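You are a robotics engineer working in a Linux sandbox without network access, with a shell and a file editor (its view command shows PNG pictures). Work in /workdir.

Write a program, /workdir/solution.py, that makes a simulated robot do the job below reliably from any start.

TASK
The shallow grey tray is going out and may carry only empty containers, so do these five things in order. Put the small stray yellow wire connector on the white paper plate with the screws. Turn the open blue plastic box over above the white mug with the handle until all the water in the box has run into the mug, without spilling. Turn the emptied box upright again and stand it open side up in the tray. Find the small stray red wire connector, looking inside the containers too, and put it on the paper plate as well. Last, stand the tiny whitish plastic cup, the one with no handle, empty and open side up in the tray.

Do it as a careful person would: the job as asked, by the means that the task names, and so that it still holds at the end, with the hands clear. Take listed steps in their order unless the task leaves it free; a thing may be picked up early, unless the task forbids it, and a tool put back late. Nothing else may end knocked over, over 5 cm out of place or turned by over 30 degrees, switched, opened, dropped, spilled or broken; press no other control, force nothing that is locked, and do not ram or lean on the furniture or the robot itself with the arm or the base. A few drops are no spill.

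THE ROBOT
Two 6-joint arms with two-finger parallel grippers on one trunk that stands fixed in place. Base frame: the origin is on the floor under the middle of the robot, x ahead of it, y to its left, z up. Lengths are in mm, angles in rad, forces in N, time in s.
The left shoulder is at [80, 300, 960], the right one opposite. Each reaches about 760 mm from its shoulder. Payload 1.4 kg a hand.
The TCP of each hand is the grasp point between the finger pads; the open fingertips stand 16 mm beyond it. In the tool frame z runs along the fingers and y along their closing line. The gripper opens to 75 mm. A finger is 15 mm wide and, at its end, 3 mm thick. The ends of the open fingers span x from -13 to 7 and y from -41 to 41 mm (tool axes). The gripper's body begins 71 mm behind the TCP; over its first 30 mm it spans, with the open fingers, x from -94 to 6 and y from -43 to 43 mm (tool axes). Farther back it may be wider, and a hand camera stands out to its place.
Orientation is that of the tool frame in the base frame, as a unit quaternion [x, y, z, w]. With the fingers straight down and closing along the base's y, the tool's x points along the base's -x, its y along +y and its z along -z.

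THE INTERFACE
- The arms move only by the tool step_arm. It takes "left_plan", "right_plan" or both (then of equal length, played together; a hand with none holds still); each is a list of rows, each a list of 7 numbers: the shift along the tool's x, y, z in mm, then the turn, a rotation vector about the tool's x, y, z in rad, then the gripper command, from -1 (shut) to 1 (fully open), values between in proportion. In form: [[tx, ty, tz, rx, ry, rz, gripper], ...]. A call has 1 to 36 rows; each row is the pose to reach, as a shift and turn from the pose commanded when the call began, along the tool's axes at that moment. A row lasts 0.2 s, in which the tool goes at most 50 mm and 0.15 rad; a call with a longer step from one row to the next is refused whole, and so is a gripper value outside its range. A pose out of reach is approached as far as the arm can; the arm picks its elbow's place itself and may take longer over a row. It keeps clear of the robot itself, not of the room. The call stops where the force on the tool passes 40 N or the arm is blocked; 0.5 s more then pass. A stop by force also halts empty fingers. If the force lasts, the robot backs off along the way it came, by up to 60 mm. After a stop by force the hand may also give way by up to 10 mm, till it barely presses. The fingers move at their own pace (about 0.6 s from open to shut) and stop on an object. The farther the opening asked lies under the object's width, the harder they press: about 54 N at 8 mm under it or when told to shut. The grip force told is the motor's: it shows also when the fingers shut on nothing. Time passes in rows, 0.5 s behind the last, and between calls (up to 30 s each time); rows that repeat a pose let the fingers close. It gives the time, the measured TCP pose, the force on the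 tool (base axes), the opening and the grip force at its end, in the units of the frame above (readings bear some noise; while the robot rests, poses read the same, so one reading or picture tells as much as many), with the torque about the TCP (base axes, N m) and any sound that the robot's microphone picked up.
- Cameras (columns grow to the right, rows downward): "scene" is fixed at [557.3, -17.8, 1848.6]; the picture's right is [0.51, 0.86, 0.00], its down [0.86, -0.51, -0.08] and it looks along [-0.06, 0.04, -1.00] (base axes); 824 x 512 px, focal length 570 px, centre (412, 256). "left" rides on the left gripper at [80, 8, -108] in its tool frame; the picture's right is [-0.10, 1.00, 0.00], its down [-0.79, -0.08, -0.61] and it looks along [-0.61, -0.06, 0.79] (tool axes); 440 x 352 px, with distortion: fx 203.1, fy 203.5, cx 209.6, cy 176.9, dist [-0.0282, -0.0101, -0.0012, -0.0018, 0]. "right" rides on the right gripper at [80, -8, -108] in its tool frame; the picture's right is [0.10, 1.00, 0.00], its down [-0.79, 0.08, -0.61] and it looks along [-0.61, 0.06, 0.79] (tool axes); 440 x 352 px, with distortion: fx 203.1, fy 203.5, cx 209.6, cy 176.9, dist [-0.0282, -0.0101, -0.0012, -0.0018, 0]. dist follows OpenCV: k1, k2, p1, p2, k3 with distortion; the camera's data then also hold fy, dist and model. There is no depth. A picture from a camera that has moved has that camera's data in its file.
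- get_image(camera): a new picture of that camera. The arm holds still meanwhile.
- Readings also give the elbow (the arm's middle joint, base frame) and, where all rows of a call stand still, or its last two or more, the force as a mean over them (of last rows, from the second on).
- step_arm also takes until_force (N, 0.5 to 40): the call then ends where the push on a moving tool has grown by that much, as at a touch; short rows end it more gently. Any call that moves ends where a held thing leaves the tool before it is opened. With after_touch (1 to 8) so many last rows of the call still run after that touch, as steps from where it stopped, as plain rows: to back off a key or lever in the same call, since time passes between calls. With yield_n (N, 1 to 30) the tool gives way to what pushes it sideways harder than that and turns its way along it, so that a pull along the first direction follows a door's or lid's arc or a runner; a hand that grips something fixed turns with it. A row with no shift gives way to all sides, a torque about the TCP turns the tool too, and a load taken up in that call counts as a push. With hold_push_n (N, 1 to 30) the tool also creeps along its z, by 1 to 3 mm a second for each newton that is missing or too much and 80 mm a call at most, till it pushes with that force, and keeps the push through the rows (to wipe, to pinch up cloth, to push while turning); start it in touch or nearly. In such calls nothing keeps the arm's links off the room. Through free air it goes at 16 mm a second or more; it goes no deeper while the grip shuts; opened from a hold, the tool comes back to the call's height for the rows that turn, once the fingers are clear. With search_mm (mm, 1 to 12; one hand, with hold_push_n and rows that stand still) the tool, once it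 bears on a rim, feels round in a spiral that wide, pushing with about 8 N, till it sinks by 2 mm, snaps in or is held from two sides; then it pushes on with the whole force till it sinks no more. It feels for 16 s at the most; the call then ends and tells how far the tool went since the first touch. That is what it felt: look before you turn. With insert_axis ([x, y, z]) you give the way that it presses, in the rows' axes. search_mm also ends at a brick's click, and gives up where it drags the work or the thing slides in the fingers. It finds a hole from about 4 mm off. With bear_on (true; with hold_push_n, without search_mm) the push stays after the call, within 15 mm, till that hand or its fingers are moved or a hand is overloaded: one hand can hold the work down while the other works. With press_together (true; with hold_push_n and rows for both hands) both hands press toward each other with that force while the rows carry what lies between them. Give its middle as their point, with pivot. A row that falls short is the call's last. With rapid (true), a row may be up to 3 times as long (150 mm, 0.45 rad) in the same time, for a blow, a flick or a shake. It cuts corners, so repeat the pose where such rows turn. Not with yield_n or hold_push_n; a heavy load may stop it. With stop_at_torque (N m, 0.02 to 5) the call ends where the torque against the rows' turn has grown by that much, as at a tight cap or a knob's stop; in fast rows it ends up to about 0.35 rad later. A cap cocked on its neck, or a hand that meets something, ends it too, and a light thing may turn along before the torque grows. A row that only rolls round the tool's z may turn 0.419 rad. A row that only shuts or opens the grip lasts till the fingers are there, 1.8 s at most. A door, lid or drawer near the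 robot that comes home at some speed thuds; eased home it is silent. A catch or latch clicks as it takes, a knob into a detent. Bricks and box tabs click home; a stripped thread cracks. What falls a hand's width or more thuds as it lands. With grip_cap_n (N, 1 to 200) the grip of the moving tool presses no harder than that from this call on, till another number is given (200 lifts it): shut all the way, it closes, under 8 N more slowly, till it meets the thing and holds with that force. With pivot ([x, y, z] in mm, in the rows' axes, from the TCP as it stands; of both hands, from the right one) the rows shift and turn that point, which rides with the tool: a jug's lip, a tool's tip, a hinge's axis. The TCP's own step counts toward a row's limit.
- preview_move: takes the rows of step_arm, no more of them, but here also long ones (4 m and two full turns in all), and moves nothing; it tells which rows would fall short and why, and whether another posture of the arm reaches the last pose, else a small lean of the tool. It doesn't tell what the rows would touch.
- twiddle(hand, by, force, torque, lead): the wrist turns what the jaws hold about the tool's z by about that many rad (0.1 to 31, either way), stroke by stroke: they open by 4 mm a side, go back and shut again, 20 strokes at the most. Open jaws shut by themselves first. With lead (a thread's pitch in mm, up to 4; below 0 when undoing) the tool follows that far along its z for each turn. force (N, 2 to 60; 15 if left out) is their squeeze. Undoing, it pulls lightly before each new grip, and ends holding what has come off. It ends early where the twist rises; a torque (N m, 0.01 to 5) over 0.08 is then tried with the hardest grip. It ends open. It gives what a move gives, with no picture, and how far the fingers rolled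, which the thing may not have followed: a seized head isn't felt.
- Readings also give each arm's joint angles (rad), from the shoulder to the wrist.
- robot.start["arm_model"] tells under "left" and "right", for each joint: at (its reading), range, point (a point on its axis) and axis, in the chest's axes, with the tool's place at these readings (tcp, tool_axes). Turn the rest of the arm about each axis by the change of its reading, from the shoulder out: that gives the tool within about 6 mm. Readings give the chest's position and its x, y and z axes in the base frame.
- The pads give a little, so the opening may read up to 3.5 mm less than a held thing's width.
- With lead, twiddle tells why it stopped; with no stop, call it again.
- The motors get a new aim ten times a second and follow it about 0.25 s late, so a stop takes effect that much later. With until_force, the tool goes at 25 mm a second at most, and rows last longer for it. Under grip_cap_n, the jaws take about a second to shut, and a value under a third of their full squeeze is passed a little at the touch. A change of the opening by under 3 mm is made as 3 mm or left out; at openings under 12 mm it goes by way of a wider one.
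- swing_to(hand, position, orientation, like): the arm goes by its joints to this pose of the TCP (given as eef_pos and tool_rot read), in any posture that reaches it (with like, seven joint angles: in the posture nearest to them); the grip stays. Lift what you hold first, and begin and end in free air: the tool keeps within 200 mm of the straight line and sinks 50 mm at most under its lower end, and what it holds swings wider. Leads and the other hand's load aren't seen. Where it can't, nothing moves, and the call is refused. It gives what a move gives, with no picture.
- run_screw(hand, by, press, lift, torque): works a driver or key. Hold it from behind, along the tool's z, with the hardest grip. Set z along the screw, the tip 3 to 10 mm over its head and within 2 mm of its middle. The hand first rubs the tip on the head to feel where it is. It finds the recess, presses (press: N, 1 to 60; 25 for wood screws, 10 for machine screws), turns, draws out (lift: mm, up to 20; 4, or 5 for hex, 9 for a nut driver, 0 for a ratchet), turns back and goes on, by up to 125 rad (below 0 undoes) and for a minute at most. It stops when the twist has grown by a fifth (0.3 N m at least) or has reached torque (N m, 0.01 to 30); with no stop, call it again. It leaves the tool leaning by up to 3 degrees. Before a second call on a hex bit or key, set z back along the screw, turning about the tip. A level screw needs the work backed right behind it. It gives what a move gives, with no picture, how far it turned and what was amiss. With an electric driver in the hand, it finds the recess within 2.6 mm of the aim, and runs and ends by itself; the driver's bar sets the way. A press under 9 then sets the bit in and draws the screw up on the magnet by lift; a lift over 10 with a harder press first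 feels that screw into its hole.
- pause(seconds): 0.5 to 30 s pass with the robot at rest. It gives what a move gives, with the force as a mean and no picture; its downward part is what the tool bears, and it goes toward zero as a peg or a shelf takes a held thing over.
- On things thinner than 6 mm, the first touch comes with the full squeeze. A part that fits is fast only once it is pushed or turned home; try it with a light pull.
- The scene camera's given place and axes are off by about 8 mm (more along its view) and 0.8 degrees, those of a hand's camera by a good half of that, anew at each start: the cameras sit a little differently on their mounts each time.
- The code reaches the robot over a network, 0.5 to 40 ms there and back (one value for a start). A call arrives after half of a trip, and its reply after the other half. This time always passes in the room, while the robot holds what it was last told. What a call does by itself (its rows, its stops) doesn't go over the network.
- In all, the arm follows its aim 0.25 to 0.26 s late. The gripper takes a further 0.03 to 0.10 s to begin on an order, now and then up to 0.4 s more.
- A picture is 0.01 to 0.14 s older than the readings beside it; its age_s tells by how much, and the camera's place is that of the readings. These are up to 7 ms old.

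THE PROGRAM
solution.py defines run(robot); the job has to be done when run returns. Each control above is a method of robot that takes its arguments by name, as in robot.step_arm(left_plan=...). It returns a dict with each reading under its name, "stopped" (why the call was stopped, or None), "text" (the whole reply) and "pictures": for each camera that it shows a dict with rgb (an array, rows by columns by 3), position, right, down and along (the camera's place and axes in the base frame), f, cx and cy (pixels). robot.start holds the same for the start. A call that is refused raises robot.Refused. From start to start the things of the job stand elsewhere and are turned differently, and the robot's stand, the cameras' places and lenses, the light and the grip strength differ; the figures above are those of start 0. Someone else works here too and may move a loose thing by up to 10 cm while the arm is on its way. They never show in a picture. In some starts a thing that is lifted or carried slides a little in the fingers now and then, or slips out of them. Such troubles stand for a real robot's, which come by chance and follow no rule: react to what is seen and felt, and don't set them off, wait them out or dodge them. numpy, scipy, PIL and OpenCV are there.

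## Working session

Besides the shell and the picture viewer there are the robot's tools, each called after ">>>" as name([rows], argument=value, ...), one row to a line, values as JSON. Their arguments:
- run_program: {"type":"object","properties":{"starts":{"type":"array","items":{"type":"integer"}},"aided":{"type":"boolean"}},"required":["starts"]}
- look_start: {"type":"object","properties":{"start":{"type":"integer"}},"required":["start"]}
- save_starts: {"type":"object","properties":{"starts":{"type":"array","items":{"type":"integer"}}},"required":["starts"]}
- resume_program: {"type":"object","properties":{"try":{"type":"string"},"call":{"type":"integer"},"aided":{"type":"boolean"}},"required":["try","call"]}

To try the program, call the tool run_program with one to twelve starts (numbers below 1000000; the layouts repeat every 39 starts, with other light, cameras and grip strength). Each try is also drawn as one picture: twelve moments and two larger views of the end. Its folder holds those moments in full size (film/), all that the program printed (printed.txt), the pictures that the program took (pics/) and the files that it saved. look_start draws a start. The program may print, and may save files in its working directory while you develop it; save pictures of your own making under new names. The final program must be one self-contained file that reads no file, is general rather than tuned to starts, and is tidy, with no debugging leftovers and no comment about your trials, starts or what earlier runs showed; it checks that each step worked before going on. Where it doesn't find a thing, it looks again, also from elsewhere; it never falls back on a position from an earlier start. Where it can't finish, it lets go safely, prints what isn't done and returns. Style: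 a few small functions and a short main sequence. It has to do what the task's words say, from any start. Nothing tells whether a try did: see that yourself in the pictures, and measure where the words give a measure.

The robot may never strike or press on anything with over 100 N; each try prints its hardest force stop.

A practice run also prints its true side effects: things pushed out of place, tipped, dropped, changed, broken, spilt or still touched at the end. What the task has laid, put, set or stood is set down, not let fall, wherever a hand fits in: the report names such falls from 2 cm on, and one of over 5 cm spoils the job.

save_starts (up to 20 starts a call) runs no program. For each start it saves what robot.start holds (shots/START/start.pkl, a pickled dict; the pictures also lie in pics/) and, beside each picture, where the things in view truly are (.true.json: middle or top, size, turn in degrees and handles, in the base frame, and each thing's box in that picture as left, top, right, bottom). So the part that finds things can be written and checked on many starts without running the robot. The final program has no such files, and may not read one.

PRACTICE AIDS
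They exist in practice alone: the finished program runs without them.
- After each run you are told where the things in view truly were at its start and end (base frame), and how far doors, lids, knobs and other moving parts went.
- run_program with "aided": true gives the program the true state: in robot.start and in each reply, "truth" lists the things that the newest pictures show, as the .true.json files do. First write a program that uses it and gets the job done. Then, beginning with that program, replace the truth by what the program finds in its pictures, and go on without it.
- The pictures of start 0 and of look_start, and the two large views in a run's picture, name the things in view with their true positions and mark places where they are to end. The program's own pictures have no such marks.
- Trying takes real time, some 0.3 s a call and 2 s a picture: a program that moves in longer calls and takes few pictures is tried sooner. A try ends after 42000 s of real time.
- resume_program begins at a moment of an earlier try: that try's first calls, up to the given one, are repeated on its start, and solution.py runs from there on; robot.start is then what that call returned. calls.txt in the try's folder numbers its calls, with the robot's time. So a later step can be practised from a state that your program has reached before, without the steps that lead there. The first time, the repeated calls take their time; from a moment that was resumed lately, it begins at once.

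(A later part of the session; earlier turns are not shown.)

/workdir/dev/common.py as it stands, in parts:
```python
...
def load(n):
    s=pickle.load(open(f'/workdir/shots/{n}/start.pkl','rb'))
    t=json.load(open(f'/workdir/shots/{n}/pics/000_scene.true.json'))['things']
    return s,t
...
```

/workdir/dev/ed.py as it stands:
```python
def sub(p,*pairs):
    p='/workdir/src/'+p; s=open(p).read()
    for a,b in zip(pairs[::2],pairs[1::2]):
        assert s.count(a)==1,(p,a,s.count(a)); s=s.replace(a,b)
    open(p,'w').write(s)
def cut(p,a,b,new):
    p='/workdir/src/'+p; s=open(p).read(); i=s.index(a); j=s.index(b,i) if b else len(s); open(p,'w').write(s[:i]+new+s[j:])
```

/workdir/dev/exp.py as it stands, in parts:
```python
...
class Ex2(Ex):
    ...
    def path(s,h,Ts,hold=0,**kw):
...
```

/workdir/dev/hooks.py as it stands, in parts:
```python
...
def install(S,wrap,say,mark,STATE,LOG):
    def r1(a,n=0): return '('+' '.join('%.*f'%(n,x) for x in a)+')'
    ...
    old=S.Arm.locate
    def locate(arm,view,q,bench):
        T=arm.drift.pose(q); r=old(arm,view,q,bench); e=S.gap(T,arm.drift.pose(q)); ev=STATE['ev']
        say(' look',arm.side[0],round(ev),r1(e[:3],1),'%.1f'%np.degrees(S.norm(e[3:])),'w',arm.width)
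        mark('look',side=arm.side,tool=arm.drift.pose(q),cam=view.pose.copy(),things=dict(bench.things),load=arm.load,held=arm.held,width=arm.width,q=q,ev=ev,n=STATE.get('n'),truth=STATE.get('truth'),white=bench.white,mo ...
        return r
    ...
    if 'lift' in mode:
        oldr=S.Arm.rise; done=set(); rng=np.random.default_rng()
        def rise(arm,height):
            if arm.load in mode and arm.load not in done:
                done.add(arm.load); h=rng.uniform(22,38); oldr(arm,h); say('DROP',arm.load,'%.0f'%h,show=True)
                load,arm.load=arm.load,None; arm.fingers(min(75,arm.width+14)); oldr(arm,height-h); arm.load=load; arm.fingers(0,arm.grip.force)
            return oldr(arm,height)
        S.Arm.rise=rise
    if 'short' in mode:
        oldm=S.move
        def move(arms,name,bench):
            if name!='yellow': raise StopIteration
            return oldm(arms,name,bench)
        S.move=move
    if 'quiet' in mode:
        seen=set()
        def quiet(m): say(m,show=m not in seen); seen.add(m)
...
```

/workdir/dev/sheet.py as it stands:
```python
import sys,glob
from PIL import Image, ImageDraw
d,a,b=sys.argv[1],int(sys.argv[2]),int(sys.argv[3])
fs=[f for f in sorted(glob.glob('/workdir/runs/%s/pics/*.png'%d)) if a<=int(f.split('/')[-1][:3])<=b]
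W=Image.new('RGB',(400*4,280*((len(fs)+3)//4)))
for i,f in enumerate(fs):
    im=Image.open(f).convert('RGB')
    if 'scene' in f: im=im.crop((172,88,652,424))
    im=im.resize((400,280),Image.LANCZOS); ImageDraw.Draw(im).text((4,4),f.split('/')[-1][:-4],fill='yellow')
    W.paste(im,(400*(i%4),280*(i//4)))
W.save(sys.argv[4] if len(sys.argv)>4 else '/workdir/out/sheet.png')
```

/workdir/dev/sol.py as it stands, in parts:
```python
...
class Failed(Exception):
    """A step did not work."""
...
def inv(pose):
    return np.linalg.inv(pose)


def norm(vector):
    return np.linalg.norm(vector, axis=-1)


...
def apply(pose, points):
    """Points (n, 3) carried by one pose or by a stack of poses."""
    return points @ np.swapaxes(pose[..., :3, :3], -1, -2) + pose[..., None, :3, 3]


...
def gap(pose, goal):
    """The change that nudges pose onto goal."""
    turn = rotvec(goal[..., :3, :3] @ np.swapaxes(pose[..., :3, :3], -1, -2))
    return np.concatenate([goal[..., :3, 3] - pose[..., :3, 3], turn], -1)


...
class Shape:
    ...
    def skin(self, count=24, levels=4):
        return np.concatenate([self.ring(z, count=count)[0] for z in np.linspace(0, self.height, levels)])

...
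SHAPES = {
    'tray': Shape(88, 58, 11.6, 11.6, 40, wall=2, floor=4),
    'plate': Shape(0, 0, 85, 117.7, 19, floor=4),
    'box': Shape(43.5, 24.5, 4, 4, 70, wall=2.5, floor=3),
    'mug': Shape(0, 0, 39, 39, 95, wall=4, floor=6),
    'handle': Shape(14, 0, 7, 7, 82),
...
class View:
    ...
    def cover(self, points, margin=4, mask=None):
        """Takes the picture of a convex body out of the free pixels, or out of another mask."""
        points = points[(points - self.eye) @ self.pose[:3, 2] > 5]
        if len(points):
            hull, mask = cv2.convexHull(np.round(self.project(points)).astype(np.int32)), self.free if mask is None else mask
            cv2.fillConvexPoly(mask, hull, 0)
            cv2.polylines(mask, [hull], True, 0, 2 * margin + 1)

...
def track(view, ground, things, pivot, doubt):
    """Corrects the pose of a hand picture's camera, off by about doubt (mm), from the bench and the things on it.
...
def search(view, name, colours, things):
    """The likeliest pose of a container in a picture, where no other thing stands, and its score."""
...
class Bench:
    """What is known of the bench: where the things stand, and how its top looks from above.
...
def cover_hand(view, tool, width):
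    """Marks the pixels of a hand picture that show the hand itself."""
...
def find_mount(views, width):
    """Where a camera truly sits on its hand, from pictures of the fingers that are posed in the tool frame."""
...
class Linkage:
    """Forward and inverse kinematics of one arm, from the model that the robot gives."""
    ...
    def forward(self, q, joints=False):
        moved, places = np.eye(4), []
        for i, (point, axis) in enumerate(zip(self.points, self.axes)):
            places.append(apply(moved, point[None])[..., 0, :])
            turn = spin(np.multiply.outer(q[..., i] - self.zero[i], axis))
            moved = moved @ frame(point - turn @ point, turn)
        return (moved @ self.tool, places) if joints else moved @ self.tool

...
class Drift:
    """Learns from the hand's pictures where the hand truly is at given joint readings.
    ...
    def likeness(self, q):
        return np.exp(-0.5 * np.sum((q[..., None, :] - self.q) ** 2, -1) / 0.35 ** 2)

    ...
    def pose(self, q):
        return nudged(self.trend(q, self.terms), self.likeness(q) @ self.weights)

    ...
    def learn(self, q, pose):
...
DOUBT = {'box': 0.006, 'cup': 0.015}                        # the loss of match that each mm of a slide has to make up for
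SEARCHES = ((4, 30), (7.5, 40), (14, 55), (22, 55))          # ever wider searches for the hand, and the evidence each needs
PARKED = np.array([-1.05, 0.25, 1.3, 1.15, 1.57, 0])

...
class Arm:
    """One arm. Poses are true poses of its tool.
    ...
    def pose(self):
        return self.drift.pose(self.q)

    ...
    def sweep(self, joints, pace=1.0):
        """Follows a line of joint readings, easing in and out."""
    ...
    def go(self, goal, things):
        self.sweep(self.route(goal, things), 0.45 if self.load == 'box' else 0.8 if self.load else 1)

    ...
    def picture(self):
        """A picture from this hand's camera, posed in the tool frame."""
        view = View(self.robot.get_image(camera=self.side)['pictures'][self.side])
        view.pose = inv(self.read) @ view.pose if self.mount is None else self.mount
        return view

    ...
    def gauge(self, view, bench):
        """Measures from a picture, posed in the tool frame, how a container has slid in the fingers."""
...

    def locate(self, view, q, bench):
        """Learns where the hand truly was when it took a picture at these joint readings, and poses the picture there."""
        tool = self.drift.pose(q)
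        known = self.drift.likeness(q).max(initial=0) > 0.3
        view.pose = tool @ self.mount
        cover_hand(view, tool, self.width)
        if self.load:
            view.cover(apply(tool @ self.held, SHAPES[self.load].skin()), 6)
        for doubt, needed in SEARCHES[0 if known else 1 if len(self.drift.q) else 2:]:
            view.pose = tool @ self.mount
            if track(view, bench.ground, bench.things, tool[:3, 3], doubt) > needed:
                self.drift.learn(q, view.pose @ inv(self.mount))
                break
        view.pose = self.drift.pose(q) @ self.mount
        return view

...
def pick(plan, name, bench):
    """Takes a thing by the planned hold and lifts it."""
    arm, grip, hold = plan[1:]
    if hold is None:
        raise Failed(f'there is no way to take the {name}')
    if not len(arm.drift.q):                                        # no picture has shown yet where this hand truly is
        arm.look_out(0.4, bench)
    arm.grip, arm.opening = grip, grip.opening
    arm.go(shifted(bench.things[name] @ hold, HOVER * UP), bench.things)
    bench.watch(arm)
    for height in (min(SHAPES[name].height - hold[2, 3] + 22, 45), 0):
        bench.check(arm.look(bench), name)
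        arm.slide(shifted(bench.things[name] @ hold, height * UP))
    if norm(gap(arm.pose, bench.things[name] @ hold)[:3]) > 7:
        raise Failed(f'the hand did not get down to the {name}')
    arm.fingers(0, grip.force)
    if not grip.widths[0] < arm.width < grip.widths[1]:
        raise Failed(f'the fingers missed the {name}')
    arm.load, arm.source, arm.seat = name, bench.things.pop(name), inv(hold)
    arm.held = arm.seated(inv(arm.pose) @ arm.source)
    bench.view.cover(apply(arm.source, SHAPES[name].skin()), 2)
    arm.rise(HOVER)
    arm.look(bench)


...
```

```bash
cd /workdir; cat runs/028_start7053/pics/063_left.json; echo; cat runs/028_start7053/pics/001_left.json; echo; cat dev/common.py | head -40; python3 dev/sheet.py 028_start7053 0 14 out/a.png
```

```text
{"position": [430.9, 21.9, 812.9], "right": [-0.382, 0.9224, 0.0559], "down": [0.0518, -0.039, 0.9979], "along": [0.9227, 0.3841, -0.0329], "f": 203.1, "cx": 209.6, "cy": 176.9, "fy": 203.5, "dist": [-0.0282, -0.0101, -0.0012, -0.0018, 0], "model": "radial", "age_s": 0.034}
{"position": [318.1, 307.6, 992.0], "right": [0.1064, 0.9943, 0.0109], "down": [0.7843, -0.0907, 0.6138], "along": [0.6113, -0.0568, -0.7894], "f": 203.1, "cx": 209.6, "cy": 176.9, "fy": 203.5, "dist": [-0.0282, -0.0101, -0.0012, -0.0018, 0], "model": "radial", "age_s": 0.033}
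import pickle, json, numpy as np, cv2
def load(n):
    s=pickle.load(open(f'/workdir/shots/{n}/start.pkl','rb'))
    t=json.load(open(f'/workdir/shots/{n}/pics/000_scene.true.json'))['things']
    return s,t
def montage(ims,cols,path=None,scale=1):
    h=max(i.shape[0] for i in ims); w=max(i.shape[1] for i in ims)
    rows=(len(ims)+cols-1)//cols
    M=np.zeros((rows*h,cols*w,3),np.uint8)
    for k,i in enumerate(ims):
        M[k//cols*h:k//cols*h+i.shape[0],k%cols*w:k%cols*w+i.shape[1]]=i
    if scale!=1: M=cv2.resize(M,None,fx=scale,fy=scale,interpolation=cv2.INTER_AREA if scale<1 else cv2.INTER_CUBIC)
    if path: cv2.imwrite(path,M[...,::-1])
    return M
def label(im,t):
    im=np.ascontiguousarray(im).copy()
    cv2.putText(im,str(t),(4,18),0,.6,(0,0,0),3);cv2.putText(im,str(t),(4,18),0,.6,(0,255,0),1); return im
```

View /workdir/out/a.png

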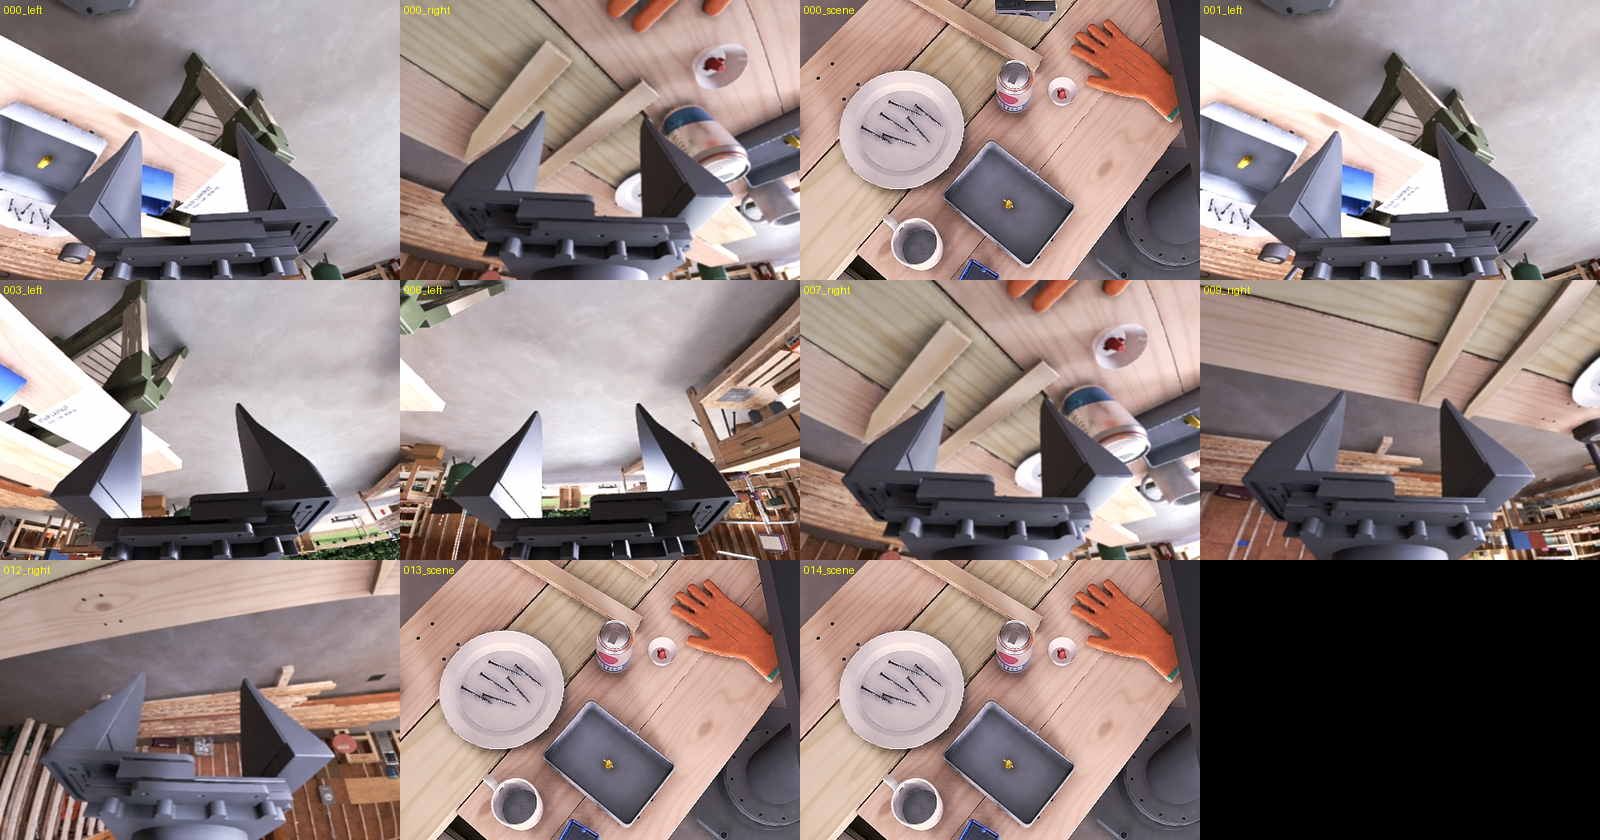

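```bash
cd /workdir/dev; cat > replay.py <<'EOF'
"""replays the calibration of a self-contained run from its saved pictures"""
import sys,glob,json,pickle,numpy as np,cv2,sol as S
np.set_printoptions(precision=1,suppress=True,linewidth=200)
def pic(f):
    d=json.load(open(f[:-3]+'json')); d['rgb']=cv2.imread(f)[...,::-1].copy(); return d
class Rob:
    def __init__(s,run,start):
        s.start=start; s.files={c:[f for f in sorted(glob.glob(f'/workdir/runs/{run}/pics/*_{c}.png')) if '/000_' not in f] for c in ('left','right','scene')}
    def get_image(s,camera): return {'pictures':{camera:pic(s.files[camera].pop(0))}}
def calibrate(run,start):
    rob=Rob(run,start); arms=[S.Arm(rob,s) for s in ('left','right')]; firsts=[]
    for arm in arms:
        views=[arm.picture() for _ in range(3)]
        for v in views[1:]: v.pose=views[0].pose
        arm.mount=S.find_mount(views,arm.width); firsts.append(views[0])
    return S.Bench(rob),arms,firsts
if __name__=='__main__':
    run=sys.argv[1]; start=pickle.load(open(f'/workdir/shots/{run.split("start")[1]}/start.pkl','rb'))
    b,arms,firsts=calibrate(run,start)
    for arm,v in zip(arms,firsts):
        tool=arm.pose; v.pose=tool@arm.mount; S.cover_hand(v,tool,arm.width)
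        for doubt in (14,22)*4:
            v.pose=tool@arm.mount; ev=S.track(v,b.ground,b.things,tool[:3,3],doubt); e=S.gap(tool,v.pose@S.inv(arm.mount))
            print(arm.side,doubt,round(ev),e[:3],np.degrees(e[3:]))
EOF
python3 replay.py 028_start7053; cd /workdir; echo first looks in harness runs; python3 - <<'EOF'
import glob,re,numpy as np
A=[]
for f in sorted(glob.glob('/workdir/runs/0[12]*/trace.txt')):
    seen={}
    for l in open(f):
        m=re.search(r'look ([lr]) (-?\d+) \(([^)]*)\) ([\d.]+)',l)
        if m:
            seen.setdefault(m[1],[]).append((int(m[2]),np.linalg.norm(list(map(float,m[3].split()))),float(m[4])))
    for s,v in seen.items():
        if len(v)>1: A.append((s,f.split('/')[3],*v[0],*v[1]))
for s in 'lr':
    B=np.array([a[2:] for a in A if a[0]==s]); print(s,len(B)); print(np.percentile(B,[0,10,50,90,100],axis=0).round(1))
EOF
```

```text
left 14 65 [-3.5 15.4 42.6] [ 0.8  1.1 -2.4]
left 22 83 [ 11.6 -32.6 -32.2] [ 0.9  4.3 -3.6]
left 14 64 [-2.3 15.5 40.7] [ 0.8  0.8 -2.5]
left 22 90 [  9.  -24.5 -49.3] [-4.6 -1.7 -3.7]
left 14 67 [-3.8 14.9 44.3] [ 1.   1.2 -2.4]
left 22 86 [  8.8 -21.3 -58.9] [-8.  -4.6 -4.2]
left 14 64 [-4.5 14.4 44.3] [ 1.1  1.2 -2.3]
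left 22 68 [-4.1 14.4 44.3] [ 1.1  1.2 -2.4]
right 14 206 [-3.7 13.9  1.4] [-0.2 -3.1 -4.1]
right 22 215 [-3.2 14.6  0.9] [-0.2 -3.1 -3.9]
right 14 199 [-3.2 14.5  1.5] [-0.2 -3.  -4.1]
right 22 201 [-4.6 12.9  2. ] [-0.1 -3.  -4.2]
right 14 199 [-4.  14.8  1.7] [-0.4 -3.2 -4.1]
right 22 193 [-3.5 13.8  1.8] [-0.2 -2.9 -4.2]
right 14 225 [-2.9 14.3  1.1] [-0.1 -3.  -4.1]
right 22 192 [-3.3 14.8  1.2] [-0.3 -3.2 -4.1]
first looks in harness runs
l 49
[[7.800e+01 1.400e+00 9.000e-01 1.220e+02 6.000e-01 2.000e-01]
 [9.480e+01 3.900e+00 1.900e+00 1.350e+02 2.400e+00 6.000e-01]
 [1.370e+02 1.180e+01 3.500e+00 1.900e+02 5.200e+00 1.100e+00]
 [1.754e+02 2.250e+01 5.900e+00 2.540e+02 8.100e+00 2.100e+00]
 [1.900e+02 3.780e+01 7.000e+00 2.950e+02 1.230e+01 3.400e+00]]
r 63
[[1.210e+02 2.400e+00 9.000e-01 1.290e+02 1.900e+00 2.000e-01]
 [1.640e+02 4.100e+00 1.300e+00 1.462e+02 4.500e+00 6.000e-01]
 [1.940e+02 1.280e+01 3.300e+00 2.000e+02 7.800e+00 1.700e+00]
 [2.356e+02 2.430e+01 5.600e+00 2.396e+02 1.350e+01 2.400e+00]
 [2.750e+02 2.660e+01 7.300e+00 2.870e+02 1.660e+01 3.000e+00]]
```

```bash
cd /workdir; python3 - <<'EOF'
import glob,re,numpy as np
np.set_printoptions(precision=1,suppress=True,linewidth=200)
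A=[]
for f in sorted(glob.glob('/workdir/runs/0[12]*/trace.txt')):
    n={'l':0,'r':0}
    for l in open(f):
        m=re.search(r'^(\d+) .*look ([lr]) (-?\d+) \(([^)]*)\) ([\d.]+) w ([\d.]+)',l)
        if m:
            n[m[2]]+=1
            if n[m[2]]>1: A.append((int(m[3]),np.linalg.norm(list(map(float,m[4].split()))),float(m[5]),float(m[6]),m[2],f.split('/')[3],m[1]))
B=np.array([a[:4] for a in A]); print(len(B)); print(np.percentile(B[:,:3],[0,1,5,25,50,95,99,100],axis=0).T)
print('low evidence'); [print(a[0],'%.1f'%a[1],*a[2:]) for a in sorted(A)[:14]]
print('large corrections'); [print(a[0],'%.1f'%a[1],*a[2:]) for a in sorted(A,key=lambda a:-a[1])[:10]]
EOF
```

```text
1594
[[ 25.   49.   73.  131.  168.5 256.  286.1 312. ]
 [  0.    0.    0.1   0.6   1.3   7.2  12.   20.1]
 [  0.    0.    0.    0.2   0.4   1.5   2.4   4. ]]
low evidence
25 0.0 0.0 11.6 r 026_start2209 118
28 0.0 0.0 12.4 r 011_start112 91
30 2.2 1.0 12.9 r 026_start2212 117
31 0.0 0.0 56.4 l 026_start2200 88
37 0.6 1.0 12.9 r 011_start108 28
39 12.3 2.1 56.2 l 011_start99 70
40 0.8 0.6 13.0 r 027_start2233 99
41 1.4 1.0 13.3 r 010_start46 28
43 2.4 0.7 14.0 r 011_start97 30
46 2.7 0.9 13.2 r 010_start49 27
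47 1.2 0.7 14.1 r 027_start2236 58
47 2.4 1.0 56.4 l 027_start2200 90
48 4.1 1.0 56.4 l 026_start2200 96
49 0.9 0.1 55.9 l 026_start2203 67
large corrections
61 20.1 3.5 2.3 l 024_start4994 55
49 18.7 3.0 56.3 l 011_start95 72
217 16.6 2.4 25.2 r 011_start113 15
212 15.2 2.3 25.4 r 027_start2233 15
191 14.2 1.8 25.4 r 022_start2113 15
222 14.1 0.8 25.2 r 022_start2125 15
222 14.0 3.0 25.5 r 026_start2209 15
217 13.7 1.9 25.1 r 024_start5020 15
130 13.7 1.9 25.2 r 022_start2107 15
129 12.6 2.2 25.2 r 010_start48 14
```

```bash
cd /workdir/runs; for p in "024_start4994 55" "011_start95 72" "011_start99 70"; do set -- $p; echo $1; grep -E "look|check|gauge" $1/trace.txt | awk -v n=$2 '$1>=n-8 && $1<=n+9' | cut -c1-80; done
```

```text
024_start4994
51 76   gauge 0.49 (0.2 0.8 1.3) (-1.0 0.1 -0.5) tilt 2
51 76  look l 213 (0.2 0.5 -1.2) 0.1 w 2.3
55 85   gauge 0.52 (0.4 -0.5 -0.8) (0.5 -0.5 0.1) tilt 1
55 85  look l 61 (11.1 -0.1 -16.8) 3.5 w 2.3
58 89   gauge 0.52 (0.1 -0.2 -0.1) (0.2 0.0 -0.1) tilt 0
58 89  look l 126 (-5.8 1.8 10.7) 4.0 w 2.3
011_start95
65 115   gauge 0.41 (0.2 0.3 -0.1) (-0.4 0.3 0.3) tilt 78
65 115  look l 100 (-1.2 -2.4 -0.0) 0.4 w 56.3
69 131   gauge 0.57 (0.3 1.0 1.3) (-1.1 1.1 -0.5) tilt 2
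69 131  look l 136 (-0.1 0.6 0.2) 0.0 w 56.3
72 135   gauge 0.66 (0.3 -0.5 0.6) (0.3 0.5 0.6) tilt 1
72 135  look l 49 (-9.2 -14.3 7.9) 3.0 w 56.3
72 135   check tray 0.25 (2.4 0.7) -1.8 
75 139   gauge 0.71 (-0.2 -0.5 -0.1) (0.4 -0.3 0.1) tilt 0
75 139  look l 52 (3.4 4.1 -3.3) 1.3 w 56.3
75 139   check tray 0.23 (-8.3 -6.2) 2.1 
011_start99
62 120   gauge 0.38 (-1.6 -2.0 0.4) (2.1 -1.0 2.1) tilt 85
62 120  look l 141 (0.8 -0.2 -0.4) 0.4 w 56.2
66 137   gauge 0.53 (0.1 0.9 -0.2) (-0.9 -0.4 -1.1) tilt 1
66 137  look l 152 (-0.0 0.5 0.8) 0.2 w 56.2
70 149   gauge 0.69 (2.3 1.0 1.6) (-1.5 3.8 -0.8) tilt 4
70 149  look l 39 (-1.9 -9.6 7.4) 2.1 w 56.2
70 149   check tray 0.22 (-0.1 -1.0) 0.4 
73 153   gauge 0.58 (-1.2 -0.7 1.0) (0.4 0.2 0.0) tilt 0
73 153  look l 79 (2.4 -2.7 -2.9) 1.7 w 56.2
73 153   check tray 0.44 (-0.7 1.6) -1.7 
```

```bash
cd /workdir/dev; cat > /tmp/e3.py <<'EOF'
import sys; sys.path.insert(0,'/workdir/dev')
from ed import *
sub('40_arm.py',
"SEARCHES = ((4, 30), (7.5, 40), (14, 55), (22, 55))          # ever wider searches for the hand, and the evidence each needs\n",
"SEARCHES = (4, 7.5, 14, 22)                                 # the doubts (mm) of ever wider searches for the hand\n")
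cut('40_arm.py','    def locate(self, view, q, bench):',None,'''    def locate(self, view, bench):
        """Learns from its picture where the hand truly is. The farther off a match puts it, the more evidence is needed."""
        tool, known = self.pose, self.drift.likeness(self.q).max(initial=0) > 0.3
        view.pose = tool @ self.mount
        cover_hand(view, tool, self.width)
        if self.load:
            view.cover(apply(tool @ self.held, SHAPES[self.load].skin()), 6)
        for doubt in SEARCHES[0 if known else 1 if len(self.drift.q) else 2:]:
            view.pose = tool @ self.mount
            evidence, seen = track(view, bench.ground, bench.things, tool[:3, 3], doubt), view.pose @ inv(self.mount)
            if evidence > min(28 + 3.2 * norm(gap(tool, seen) * np.repeat([1, 240], 3)), 110):
                self.drift.learn(self.q, seen)
                break

    def look(self, bench):
        """Learns from a new picture where the hand and its load truly are, and gives the picture, posed there."""
        view = self.picture()
        if self.load in DOUBT:
            self.gauge(view, bench)
        self.locate(view, bench)
        view.pose = self.pose @ self.mount
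        return view

    def look_out(self, swing, bench):
        """Looks from high above the bench, with the arm swung inward by an angle."""
        self.go(self.drift.pose(np.r_[swing, PARKED[1:]]), bench.things)
        return self.look(bench)

    def orient(self, bench):
        """Finds out, before the hand goes near anything, where it truly is: two pictures have to agree."""
        for swing in (0.35, 0.7, 0.15, 0.55, 0, 0.85):
            before = copy.copy(self.drift)
            self.look_out(swing, bench)
            if len(self.drift.q) > len(before.q) > 0:
                if norm(gap(before.pose(self.q), self.pose)[:3]) < 15:
                    return
                self.drift = Drift(self.link)
        raise Failed(f'the {self.side} hand cannot tell where it is')


def prepare(robot):
    """Moves the arms out of the scene camera's way, takes in the bench and calibrates both hands."""
    arms = [Arm(robot, side) for side in ('left', 'right')]
    for arm in arms:
        q, views = arm.q, [arm.picture()]
        for share in (0.5, 1):
            arm.sweep(q + np.array([[share - 0.25], [share]]) * (PARKED - q))
            views.append(arm.picture())
        arm.mount = find_mount(views, arm.width)
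    bench = Bench(robot)
    for arm in arms:
        arm.orient(bench)
        arm.go(arm.drift.pose(PARKED), bench.things)
    return bench, arms
''')
sub('60_steps.py',"""    if not len(arm.drift.q):                                        # no picture has shown yet where this hand truly is
        arm.look_out(0.4, bench)
""","")
EOF
python3 /tmp/e3.py; python3 build.py; python3 - <<'EOF'
s=open('/workdir/dev/hooks.py').read()
s=s.replace("""    def locate(arm,view,q,bench):
        T=arm.drift.pose(q); r=old(arm,view,q,bench); e=S.gap(T,arm.drift.pose(q)); ev=STATE['ev']
        say(' look',arm.side[0],round(ev),r1(e[:3],1),'%.1f'%np.degrees(S.norm(e[3:])),'w',arm.width)""",
"""    def locate(arm,view,bench):
        q=arm.q; T=arm.drift.pose(q); k=len(arm.drift.q); r=old(arm,view,bench); e=S.gap(T,arm.drift.pose(q)); ev=STATE['ev']; view.pose=arm.pose@arm.mount
        say(' look',arm.side[0],round(ev),r1(e[:3],1),'%.1f'%np.degrees(S.norm(e[3:])),'w',arm.width,'REJECTED'*(k==len(arm.drift.q)),show='orient' in mode)""")
s=s.replace("    if 'short' in mode:","""    if 'orient' in mode:
        oldprep=S.prepare
        def prepare(robot):
            oldprep(robot); raise StopIteration
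        S.prepare=prepare
    if 'short' in mode:""")
open('/workdir/dev/hooks.py','w').write(s)
import sol as S,numpy as np,pickle
st=pickle.load(open('/workdir/shots/7053/start.pkl','rb')); L=S.Linkage(st,'left')
for sw in (0,.35,.7,.85): print(L.forward(np.r_[sw,S.PARKED[1:]])[:3,2:].T.round(2))
EOF
echo orient > MODE; printf "import sys; sys.path.insert(0,'/workdir/dev')\nfrom harness import run\n" > ../solution.py
```

```text
[[ 4.30000e-01 -0.00000e+00 -9.00000e-01]
 [ 4.51940e+02  2.99830e+02  1.04474e+03]]
[[ 4.00000e-01 -1.50000e-01 -9.00000e-01]
 [ 4.28110e+02  1.65440e+02  1.04474e+03]]
[[ 3.30000e-01 -2.80000e-01 -9.00000e-01]
 [ 3.59660e+02  4.73800e+01  1.04474e+03]]
[[ 2.80000e-01 -3.20000e-01 -9.00000e-01]
 [ 3.18540e+02  5.43000e+00  1.04474e+03]]
```

>>> run_program(starts=[7053,7047,7022,7031,7050,7036])

```text
start 7053: the program ran to its end; ended at 39 s after 21 calls; force stops 0; side effects: none; picture: runs/030_start7053/film.png
truly, at the start (base frame, mm): wire connector middle [495.0, 42.0, 764.0], turned 135.0 degrees; paper plate middle [680.0, -122.0, 757.0], turned 135.0 degrees; single outlet box middle [574.0, 194.0, 782.0], turned -36.0 degrees; mug middle [670.0, 93.0, 795.0], turned -45.0 degrees; fixings tray middle [495.0, 42.0, 767.0], turned 135.0 degrees; wire connector middle [370.0, -161.0, 764.0], turned 135.0 degrees; small cup middle [370.0, -161.0, 763.0], turned 135.0 degrees; cleated plank top middle [522.0, -218.0, 719.0], turned 135.0 degrees; drink can middle [463.0, -164.0, 808.0], turned 150.0 degrees; wooden stake middle [476.0, -443.0, 755.0], turned 138.0 degrees; wooden stake middle [570.0, -360.0, 755.0], turned 141.0 degrees; work glove middle [226.0, -199.0, 754.0]; wood screw middle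 [629.0, -144.0, 756.0], turned 135.0 degrees; wood screw middle [674.0, -163.0, 756.0], turned 150.0 degrees; wood screw middle [650.0, -117.0, 756.0], turned 125.0 degrees; wood screw middle [694.0, -136.0, 756.0], turned 140.0 degrees
truly, at the end (base frame, mm): wire connector middle [495.0, 42.0, 764.0], turned 135.0 degrees; paper plate middle [680.0, -122.0, 757.0], turned 135.0 degrees; single outlet box middle [574.0, 194.0, 782.0], turned -36.0 degrees; mug middle [670.0, 93.0, 795.0], turned -45.0 degrees; fixings tray middle [495.0, 42.0, 767.0], turned 135.0 degrees; wire connector middle [370.0, -161.0, 764.0], turned 135.0 degrees; small cup middle [370.0, -161.0, 763.0], turned 135.0 degrees; work glove middle [58.0, -428.0, 754.0]; wooden stake middle [476.0, -443.0, 755.0], turned 138.0 degrees
13 18  look l 205 (-1.0 19.2 0.1) 2.9 w 75.0 
15 20  look l 304 (-1.1 1.9 -0.8) 0.2 w 75.0 
18 30  look r 233 (-4.2 19.0 8.3) 5.1 w 75.0 
20 33  look r 130 (0.4 4.1 -1.7) 0.7 w 75.0 
21 39 real 86

start 7047: the program ran to its end; ended at 39 s after 21 calls; force stops 0; side effects: none; picture: runs/030_start7047/film.png
truly, at the start (base frame, mm): wire connector middle [495.0, 42.0, 764.0], turned 135.0 degrees; paper plate middle [680.0, -122.0, 757.0], turned 135.0 degrees; single outlet box middle [658.0, 264.0, 783.0], turned 168.0 degrees; mug middle [619.0, 123.0, 795.0], turned 156.0 degrees; fixings tray middle [495.0, 42.0, 767.0], turned 135.0 degrees; wire connector middle [370.0, -161.0, 764.0], turned 135.0 degrees; small cup middle [370.0, -161.0, 763.0], turned 135.0 degrees; cleated plank top middle [522.0, -218.0, 719.0], turned 135.0 degrees; drink can middle [463.0, -164.0, 808.0], turned 150.0 degrees; wooden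 stake middle [476.0, -443.0, 755.0], turned 138.0 degrees; wooden stake middle [570.0, -360.0, 755.0], turned 141.0 degrees; work glove middle [226.0, -199.0, 754.0]; wood screw middle [629.0, -144.0, 756.0], turned 135.0 degrees; wood screw middle [674.0, -163.0, 756.0], turned 150.0 degrees; wood screw middle [650.0, -117.0, 756.0], turned 125.0 degrees; wood screw middle [694.0, -136.0, 756.0], turned 140.0 degrees
truly, at the end (base frame, mm): wire connector middle [495.0, 42.0, 764.0], turned 135.0 degrees; paper plate middle [680.0, -122.0, 757.0], turned 135.0 degrees; single outlet box middle [658.0, 264.0, 783.0], turned 168.0 degrees; mug middle [619.0, 123.0, 795.0], turned 156.0 degrees; fixings tray middle [495.0, 42.0, 767.0], turned 135.0 degrees; wire connector middle [370.0, -161.0, 764.0], turned 135.0 degrees; small cup middle [370.0, -161.0, 763.0], turned 135.0 degrees; wooden stake middle [476.0, -443.0, 755.0], turned 138.0 degrees; work glove middle [58.0, -428.0, 754.0]
13 18  look l 270 (13.7 1.3 2.2) 3.3 w 75.0 
15 21  look l 217 (0.7 0.4 -2.0) 0.3 w 75.0 
18 31  look r 231 (14.5 -2.5 -6.0) 5.9 w 75.0 
20 33  look r 221 (6.5 -3.0 -1.3) 0.8 w 75.0 
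21 39 real 83

start 7022: the program ran to its end; ended at 39 s after 21 calls; force stops 0; side effects: none; picture: runs/030_start7022/film.png
truly, at the start (base frame, mm): wire connector middle [495.0, 42.0, 764.0], turned 135.0 degrees; paper plate middle [680.0, -122.0, 757.0], turned 135.0 degrees; single outlet box middle [580.0, 287.0, 782.0], turned -176.0 degrees; mug middle [672.0, 151.0, 795.0], turned -42.0 degrees; fixings tray middle [495.0, 42.0, 767.0], turned 135.0 degrees; wire connector middle [370.0, -161.0, 764.0], turned 135.0 degrees; small cup middle [370.0, -161.0, 763.0], turned 135.0 degrees; cleated plank top middle [522.0, -218.0, 719.0], turned 135.0 degrees; drink can middle [463.0, -164.0, 808.0], turned 150.0 degrees; wooden stake middle [476.0, -443.0, 755.0], turned 138.0 degrees; wooden stake middle [570.0, -360.0, 755.0], turned 141.0 degrees; work glove middle [226.0, -199.0, 754.0]; wood screw middle [629.0, -144.0, 756.0], turned 135.0 degrees; wood screw middle [674.0, -163.0, 756.0], turned 150.0 degrees; wood screw middle [650.0, -117.0, 756.0], turned 125.0 degrees; wood screw middle [694.0, -136.0, 756.0], turned 140.0 degrees
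truly, at the end (base frame, mm): wire connector middle [495.0, 42.0, 764.0], turned 135.0 degrees; paper plate middle [680.0, -122.0, 757.0], turned 135.0 degrees; single outlet box middle [580.0, 287.0, 782.0], turned -176.0 degrees; mug middle [672.0, 151.0, 795.0], turned -42.0 degrees; fixings tray middle [495.0, 42.0, 767.0], turned 135.0 degrees; wire connector middle [370.0, -161.0, 764.0], turned 135.0 degrees; small cup middle [370.0, -161.0, 763.0], turned 135.0 degrees; wooden stake middle [476.0, -443.0, 755.0], turned 138.0 degrees; work glove middle [58.0, -428.0, 754.0]
13 17  look l 252 (5.1 18.7 -7.0) 4.1 w 75.2 
15 20  look l 265 (-0.2 4.7 -2.5) 0.6 w 75.2 
18 30  look r 270 (5.8 7.0 -0.1) 1.3 w 75.2 
20 33  look r 197 (3.2 2.5 -1.7) 1.0 w 75.2 
21 39 real 87

start 7031: the program ran to its end; ended at 39 s after 21 calls; force stops 0; side effects: none; picture: runs/030_start7031/film.png
truly, at the start (base frame, mm): wire connector middle [495.0, 42.0, 764.0], turned 135.0 degrees; paper plate middle [680.0, -122.0, 757.0], turned 135.0 degrees; single outlet box middle [540.0, 238.0, 782.0], turned -105.0 degrees; mug middle [642.0, 113.0, 795.0], turned 51.0 degrees; fixings tray middle [495.0, 42.0, 767.0], turned 135.0 degrees; wire connector middle [370.0, -161.0, 764.0], turned 135.0 degrees; small cup middle [370.0, -161.0, 763.0], turned 135.0 degrees; cleated plank top middle [522.0, -218.0, 719.0], turned 135.0 degrees; drink can middle [463.0, -164.0, 808.0], turned 150.0 degrees; wooden stake middle [476.0, -443.0, 755.0], turned 138.0 degrees; wooden stake middle [570.0, -360.0, 755.0], turned 141.0 degrees; work glove middle [226.0, -199.0, 754.0]; wood screw middle [629.0, -144.0, 756.0], turned 135.0 degrees; wood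 screw middle [674.0, -163.0, 756.0], turned 150.0 degrees; wood screw middle [650.0, -117.0, 756.0], turned 125.0 degrees; wood screw middle [694.0, -136.0, 756.0], turned 140.0 degrees
truly, at the end (base frame, mm): wire connector middle [495.0, 42.0, 764.0], turned 135.0 degrees; paper plate middle [680.0, -122.0, 757.0], turned 135.0 degrees; single outlet box middle [540.0, 238.0, 782.0], turned -105.0 degrees; mug middle [642.0, 113.0, 795.0], turned 51.0 degrees; fixings tray middle [495.0, 42.0, 767.0], turned 135.0 degrees; wire connector middle [370.0, -161.0, 764.0], turned 135.0 degrees; small cup middle [370.0, -161.0, 763.0], turned 135.0 degrees; work glove middle [58.0, -428.0, 754.0]; wooden stake middle [476.0, -443.0, 755.0], turned 138.0 degrees
13 18  look l 221 (-20.7 -9.6 4.8) 4.1 w 75.0 
15 20  look l 239 (-1.7 -3.5 -1.6) 0.4 w 75.0 
18 31  look r 237 (-20.3 -11.3 8.4) 4.1 w 75.0 
20 34  look r 142 (1.5 6.8 0.7) 0.5 w 75.0 
21 39 real 83

start 7050: the program ran to its end; ended at 38 s after 21 calls; force stops 0; side effects: none; picture: runs/030_start7050/film.png
truly, at the start (base frame, mm): wire connector middle [424.0, -28.0, 764.0], turned 135.0 degrees; paper plate middle [610.0, -192.0, 757.0], turned 135.0 degrees; single outlet box middle [549.0, 182.0, 783.0], turned -25.0 degrees; mug middle [600.0, 23.0, 795.0], turned -45.0 degrees; fixings tray middle [424.0, -28.0, 767.0], turned 135.0 degrees; wire connector middle [299.0, -232.0, 764.0], turned 135.0 degrees; small cup middle [299.0, -232.0, 763.0], turned 135.0 degrees; drink can middle [393.0, -235.0, 808.0], turned 150.0 degrees; cleated plank top middle [451.0, -289.0, 719.0], turned 135.0 degrees; work glove middle [155.0, -270.0, 754.0]; wooden stake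 middle [499.0, -431.0, 755.0], turned 141.0 degrees; wooden stake middle [405.0, -514.0, 755.0], turned 138.0 degrees; layout sheet middle [660.0, 325.0, 748.0], its own corners [[831.0, 365.0, 748.0], [664.0, 501.0, 745.0], [488.0, 284.0, 747.0], [656.0, 148.0, 744.0]], 100% lying open; wood screw middle [559.0, -215.0, 756.0], turned 135.0 degrees; wood screw middle [579.0, -187.0, 756.0], turned 125.0 degrees; wood screw middle [603.0, -234.0, 756.0], turned 150.0 degrees
truly, at the end (base frame, mm): wire connector middle [424.0, -28.0, 764.0], turned 135.0 degrees; paper plate middle [610.0, -192.0, 757.0], turned 135.0 degrees; single outlet box middle [549.0, 182.0, 783.0], turned -25.0 degrees; mug middle [600.0, 23.0, 795.0], turned -45.0 degrees; fixings tray middle [424.0, -28.0, 767.0], turned 135.0 degrees; wire connector middle [299.0, -232.0, 764.0], turned 135.0 degrees; small cup middle [299.0, -232.0, 763.0], turned 135.0 degrees; wooden stake middle [405.0, -514.0, 755.0], turned 138.0 degrees; cleated plank top middle [451.0, -289.0, 719.0], turned 135.0 degrees; wooden stake middle [499.0, -431.0, 755.0], turned 141.0 degrees
13 17  look l 253 (-11.6 11.8 1.8) 2.7 w 75.1 
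15 20  look l 265 (-4.6 -0.7 -0.4) 0.2 w 75.1 
18 30  look r 212 (-10.7 10.9 4.6) 3.4 w 75.1 
20 33  look r 133 (-0.3 1.8 0.0) 0.7 w 75.1 
21 38 real 88

start 7036: the program ran to its end; ended at 39 s after 21 calls; force stops 0; side effects: none; picture: runs/030_start7036/film.png
truly, at the start (base frame, mm): wire connector middle [389.0, 7.0, 764.0], turned 135.0 degrees; paper plate middle [574.0, -157.0, 757.0], turned 135.0 degrees; single outlet box middle [507.0, 240.0, 783.0], turned 161.0 degrees; mug middle [558.0, 110.0, 795.0], turned -147.0 degrees; fixings tray middle [389.0, 7.0, 767.0], turned 135.0 degrees; wire connector middle [264.0, -196.0, 764.0], turned 135.0 degrees; small cup middle [264.0, -196.0, 763.0], turned 135.0 degrees; drink can middle [357.0, -199.0, 808.0], turned 150.0 degrees; wooden stake middle [464.0, -396.0, 755.0], turned 141.0 degrees; cleated plank top middle [416.0, -254.0, 719.0], turned 135.0 degrees; wooden stake middle [370.0, -478.0, 755.0], turned 138.0 degrees; wood screw middle [523.0, -180.0, 756.0], turned 135.0 degrees; wood screw middle [568.0, -199.0, 756.0], turned 150.0 degrees; wood screw middle [544.0, -152.0, 756.0], turned 125.0 degrees; wood screw middle [588.0, -171.0, 756.0], turned 140.0 degrees; layout sheet middle [624.0, 360.0, 748.0], its own corners [[796.0, 400.0, 748.0], [628.0, 536.0, 745.0], [453.0, 320.0, 748.0], [620.0, 184.0, 744.0]], 100% lying open
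truly, at the end (base frame, mm): wire connector middle [389.0, 7.0, 764.0], turned 135.0 degrees; paper plate middle [574.0, -157.0, 757.0], turned 135.0 degrees; single outlet box middle [507.0, 240.0, 783.0], turned 161.0 degrees; mug middle [558.0, 110.0, 795.0], turned -147.0 degrees; fixings tray middle [389.0, 7.0, 767.0], turned 135.0 degrees; wire connector middle [264.0, -196.0, 764.0], turned 135.0 degrees; small cup middle [264.0, -196.0, 763.0], turned 135.0 degrees; wooden stake middle [370.0, -478.0, 755.0], turned 138.0 degrees; cleated plank top middle [416.0, -254.0, 719.0], turned 135.0 degrees; wooden stake middle [464.0, -396.0, 755.0], turned 141.0 degrees
13 17  look l 262 (-3.1 -11.5 -1.0) 3.4 w 75.0 
15 20  look l 260 (3.4 0.1 1.1) 0.6 w 75.0 
18 30  look r 237 (0.4 -19.3 1.0) 2.5 w 75.0 
20 33  look r 148 (-8.0 -6.3 -3.0) 0.5 w 75.0 
21 38 real 86
```

```bash
cd /workdir/dev; python3 - <<'EOF'
from ed import *
sub('40_arm.py',"(0.35, 0.7, 0.15, 0.55, 0, 0.85)","(0.3, 0.6, 0.1, 0.45, 0, 0.8)")
EOF
python3 build.py; rm -f MODE; cat ../solution.py
```

```text
import sys; sys.path.insert(0,'/workdir/dev')
from harness import run
```

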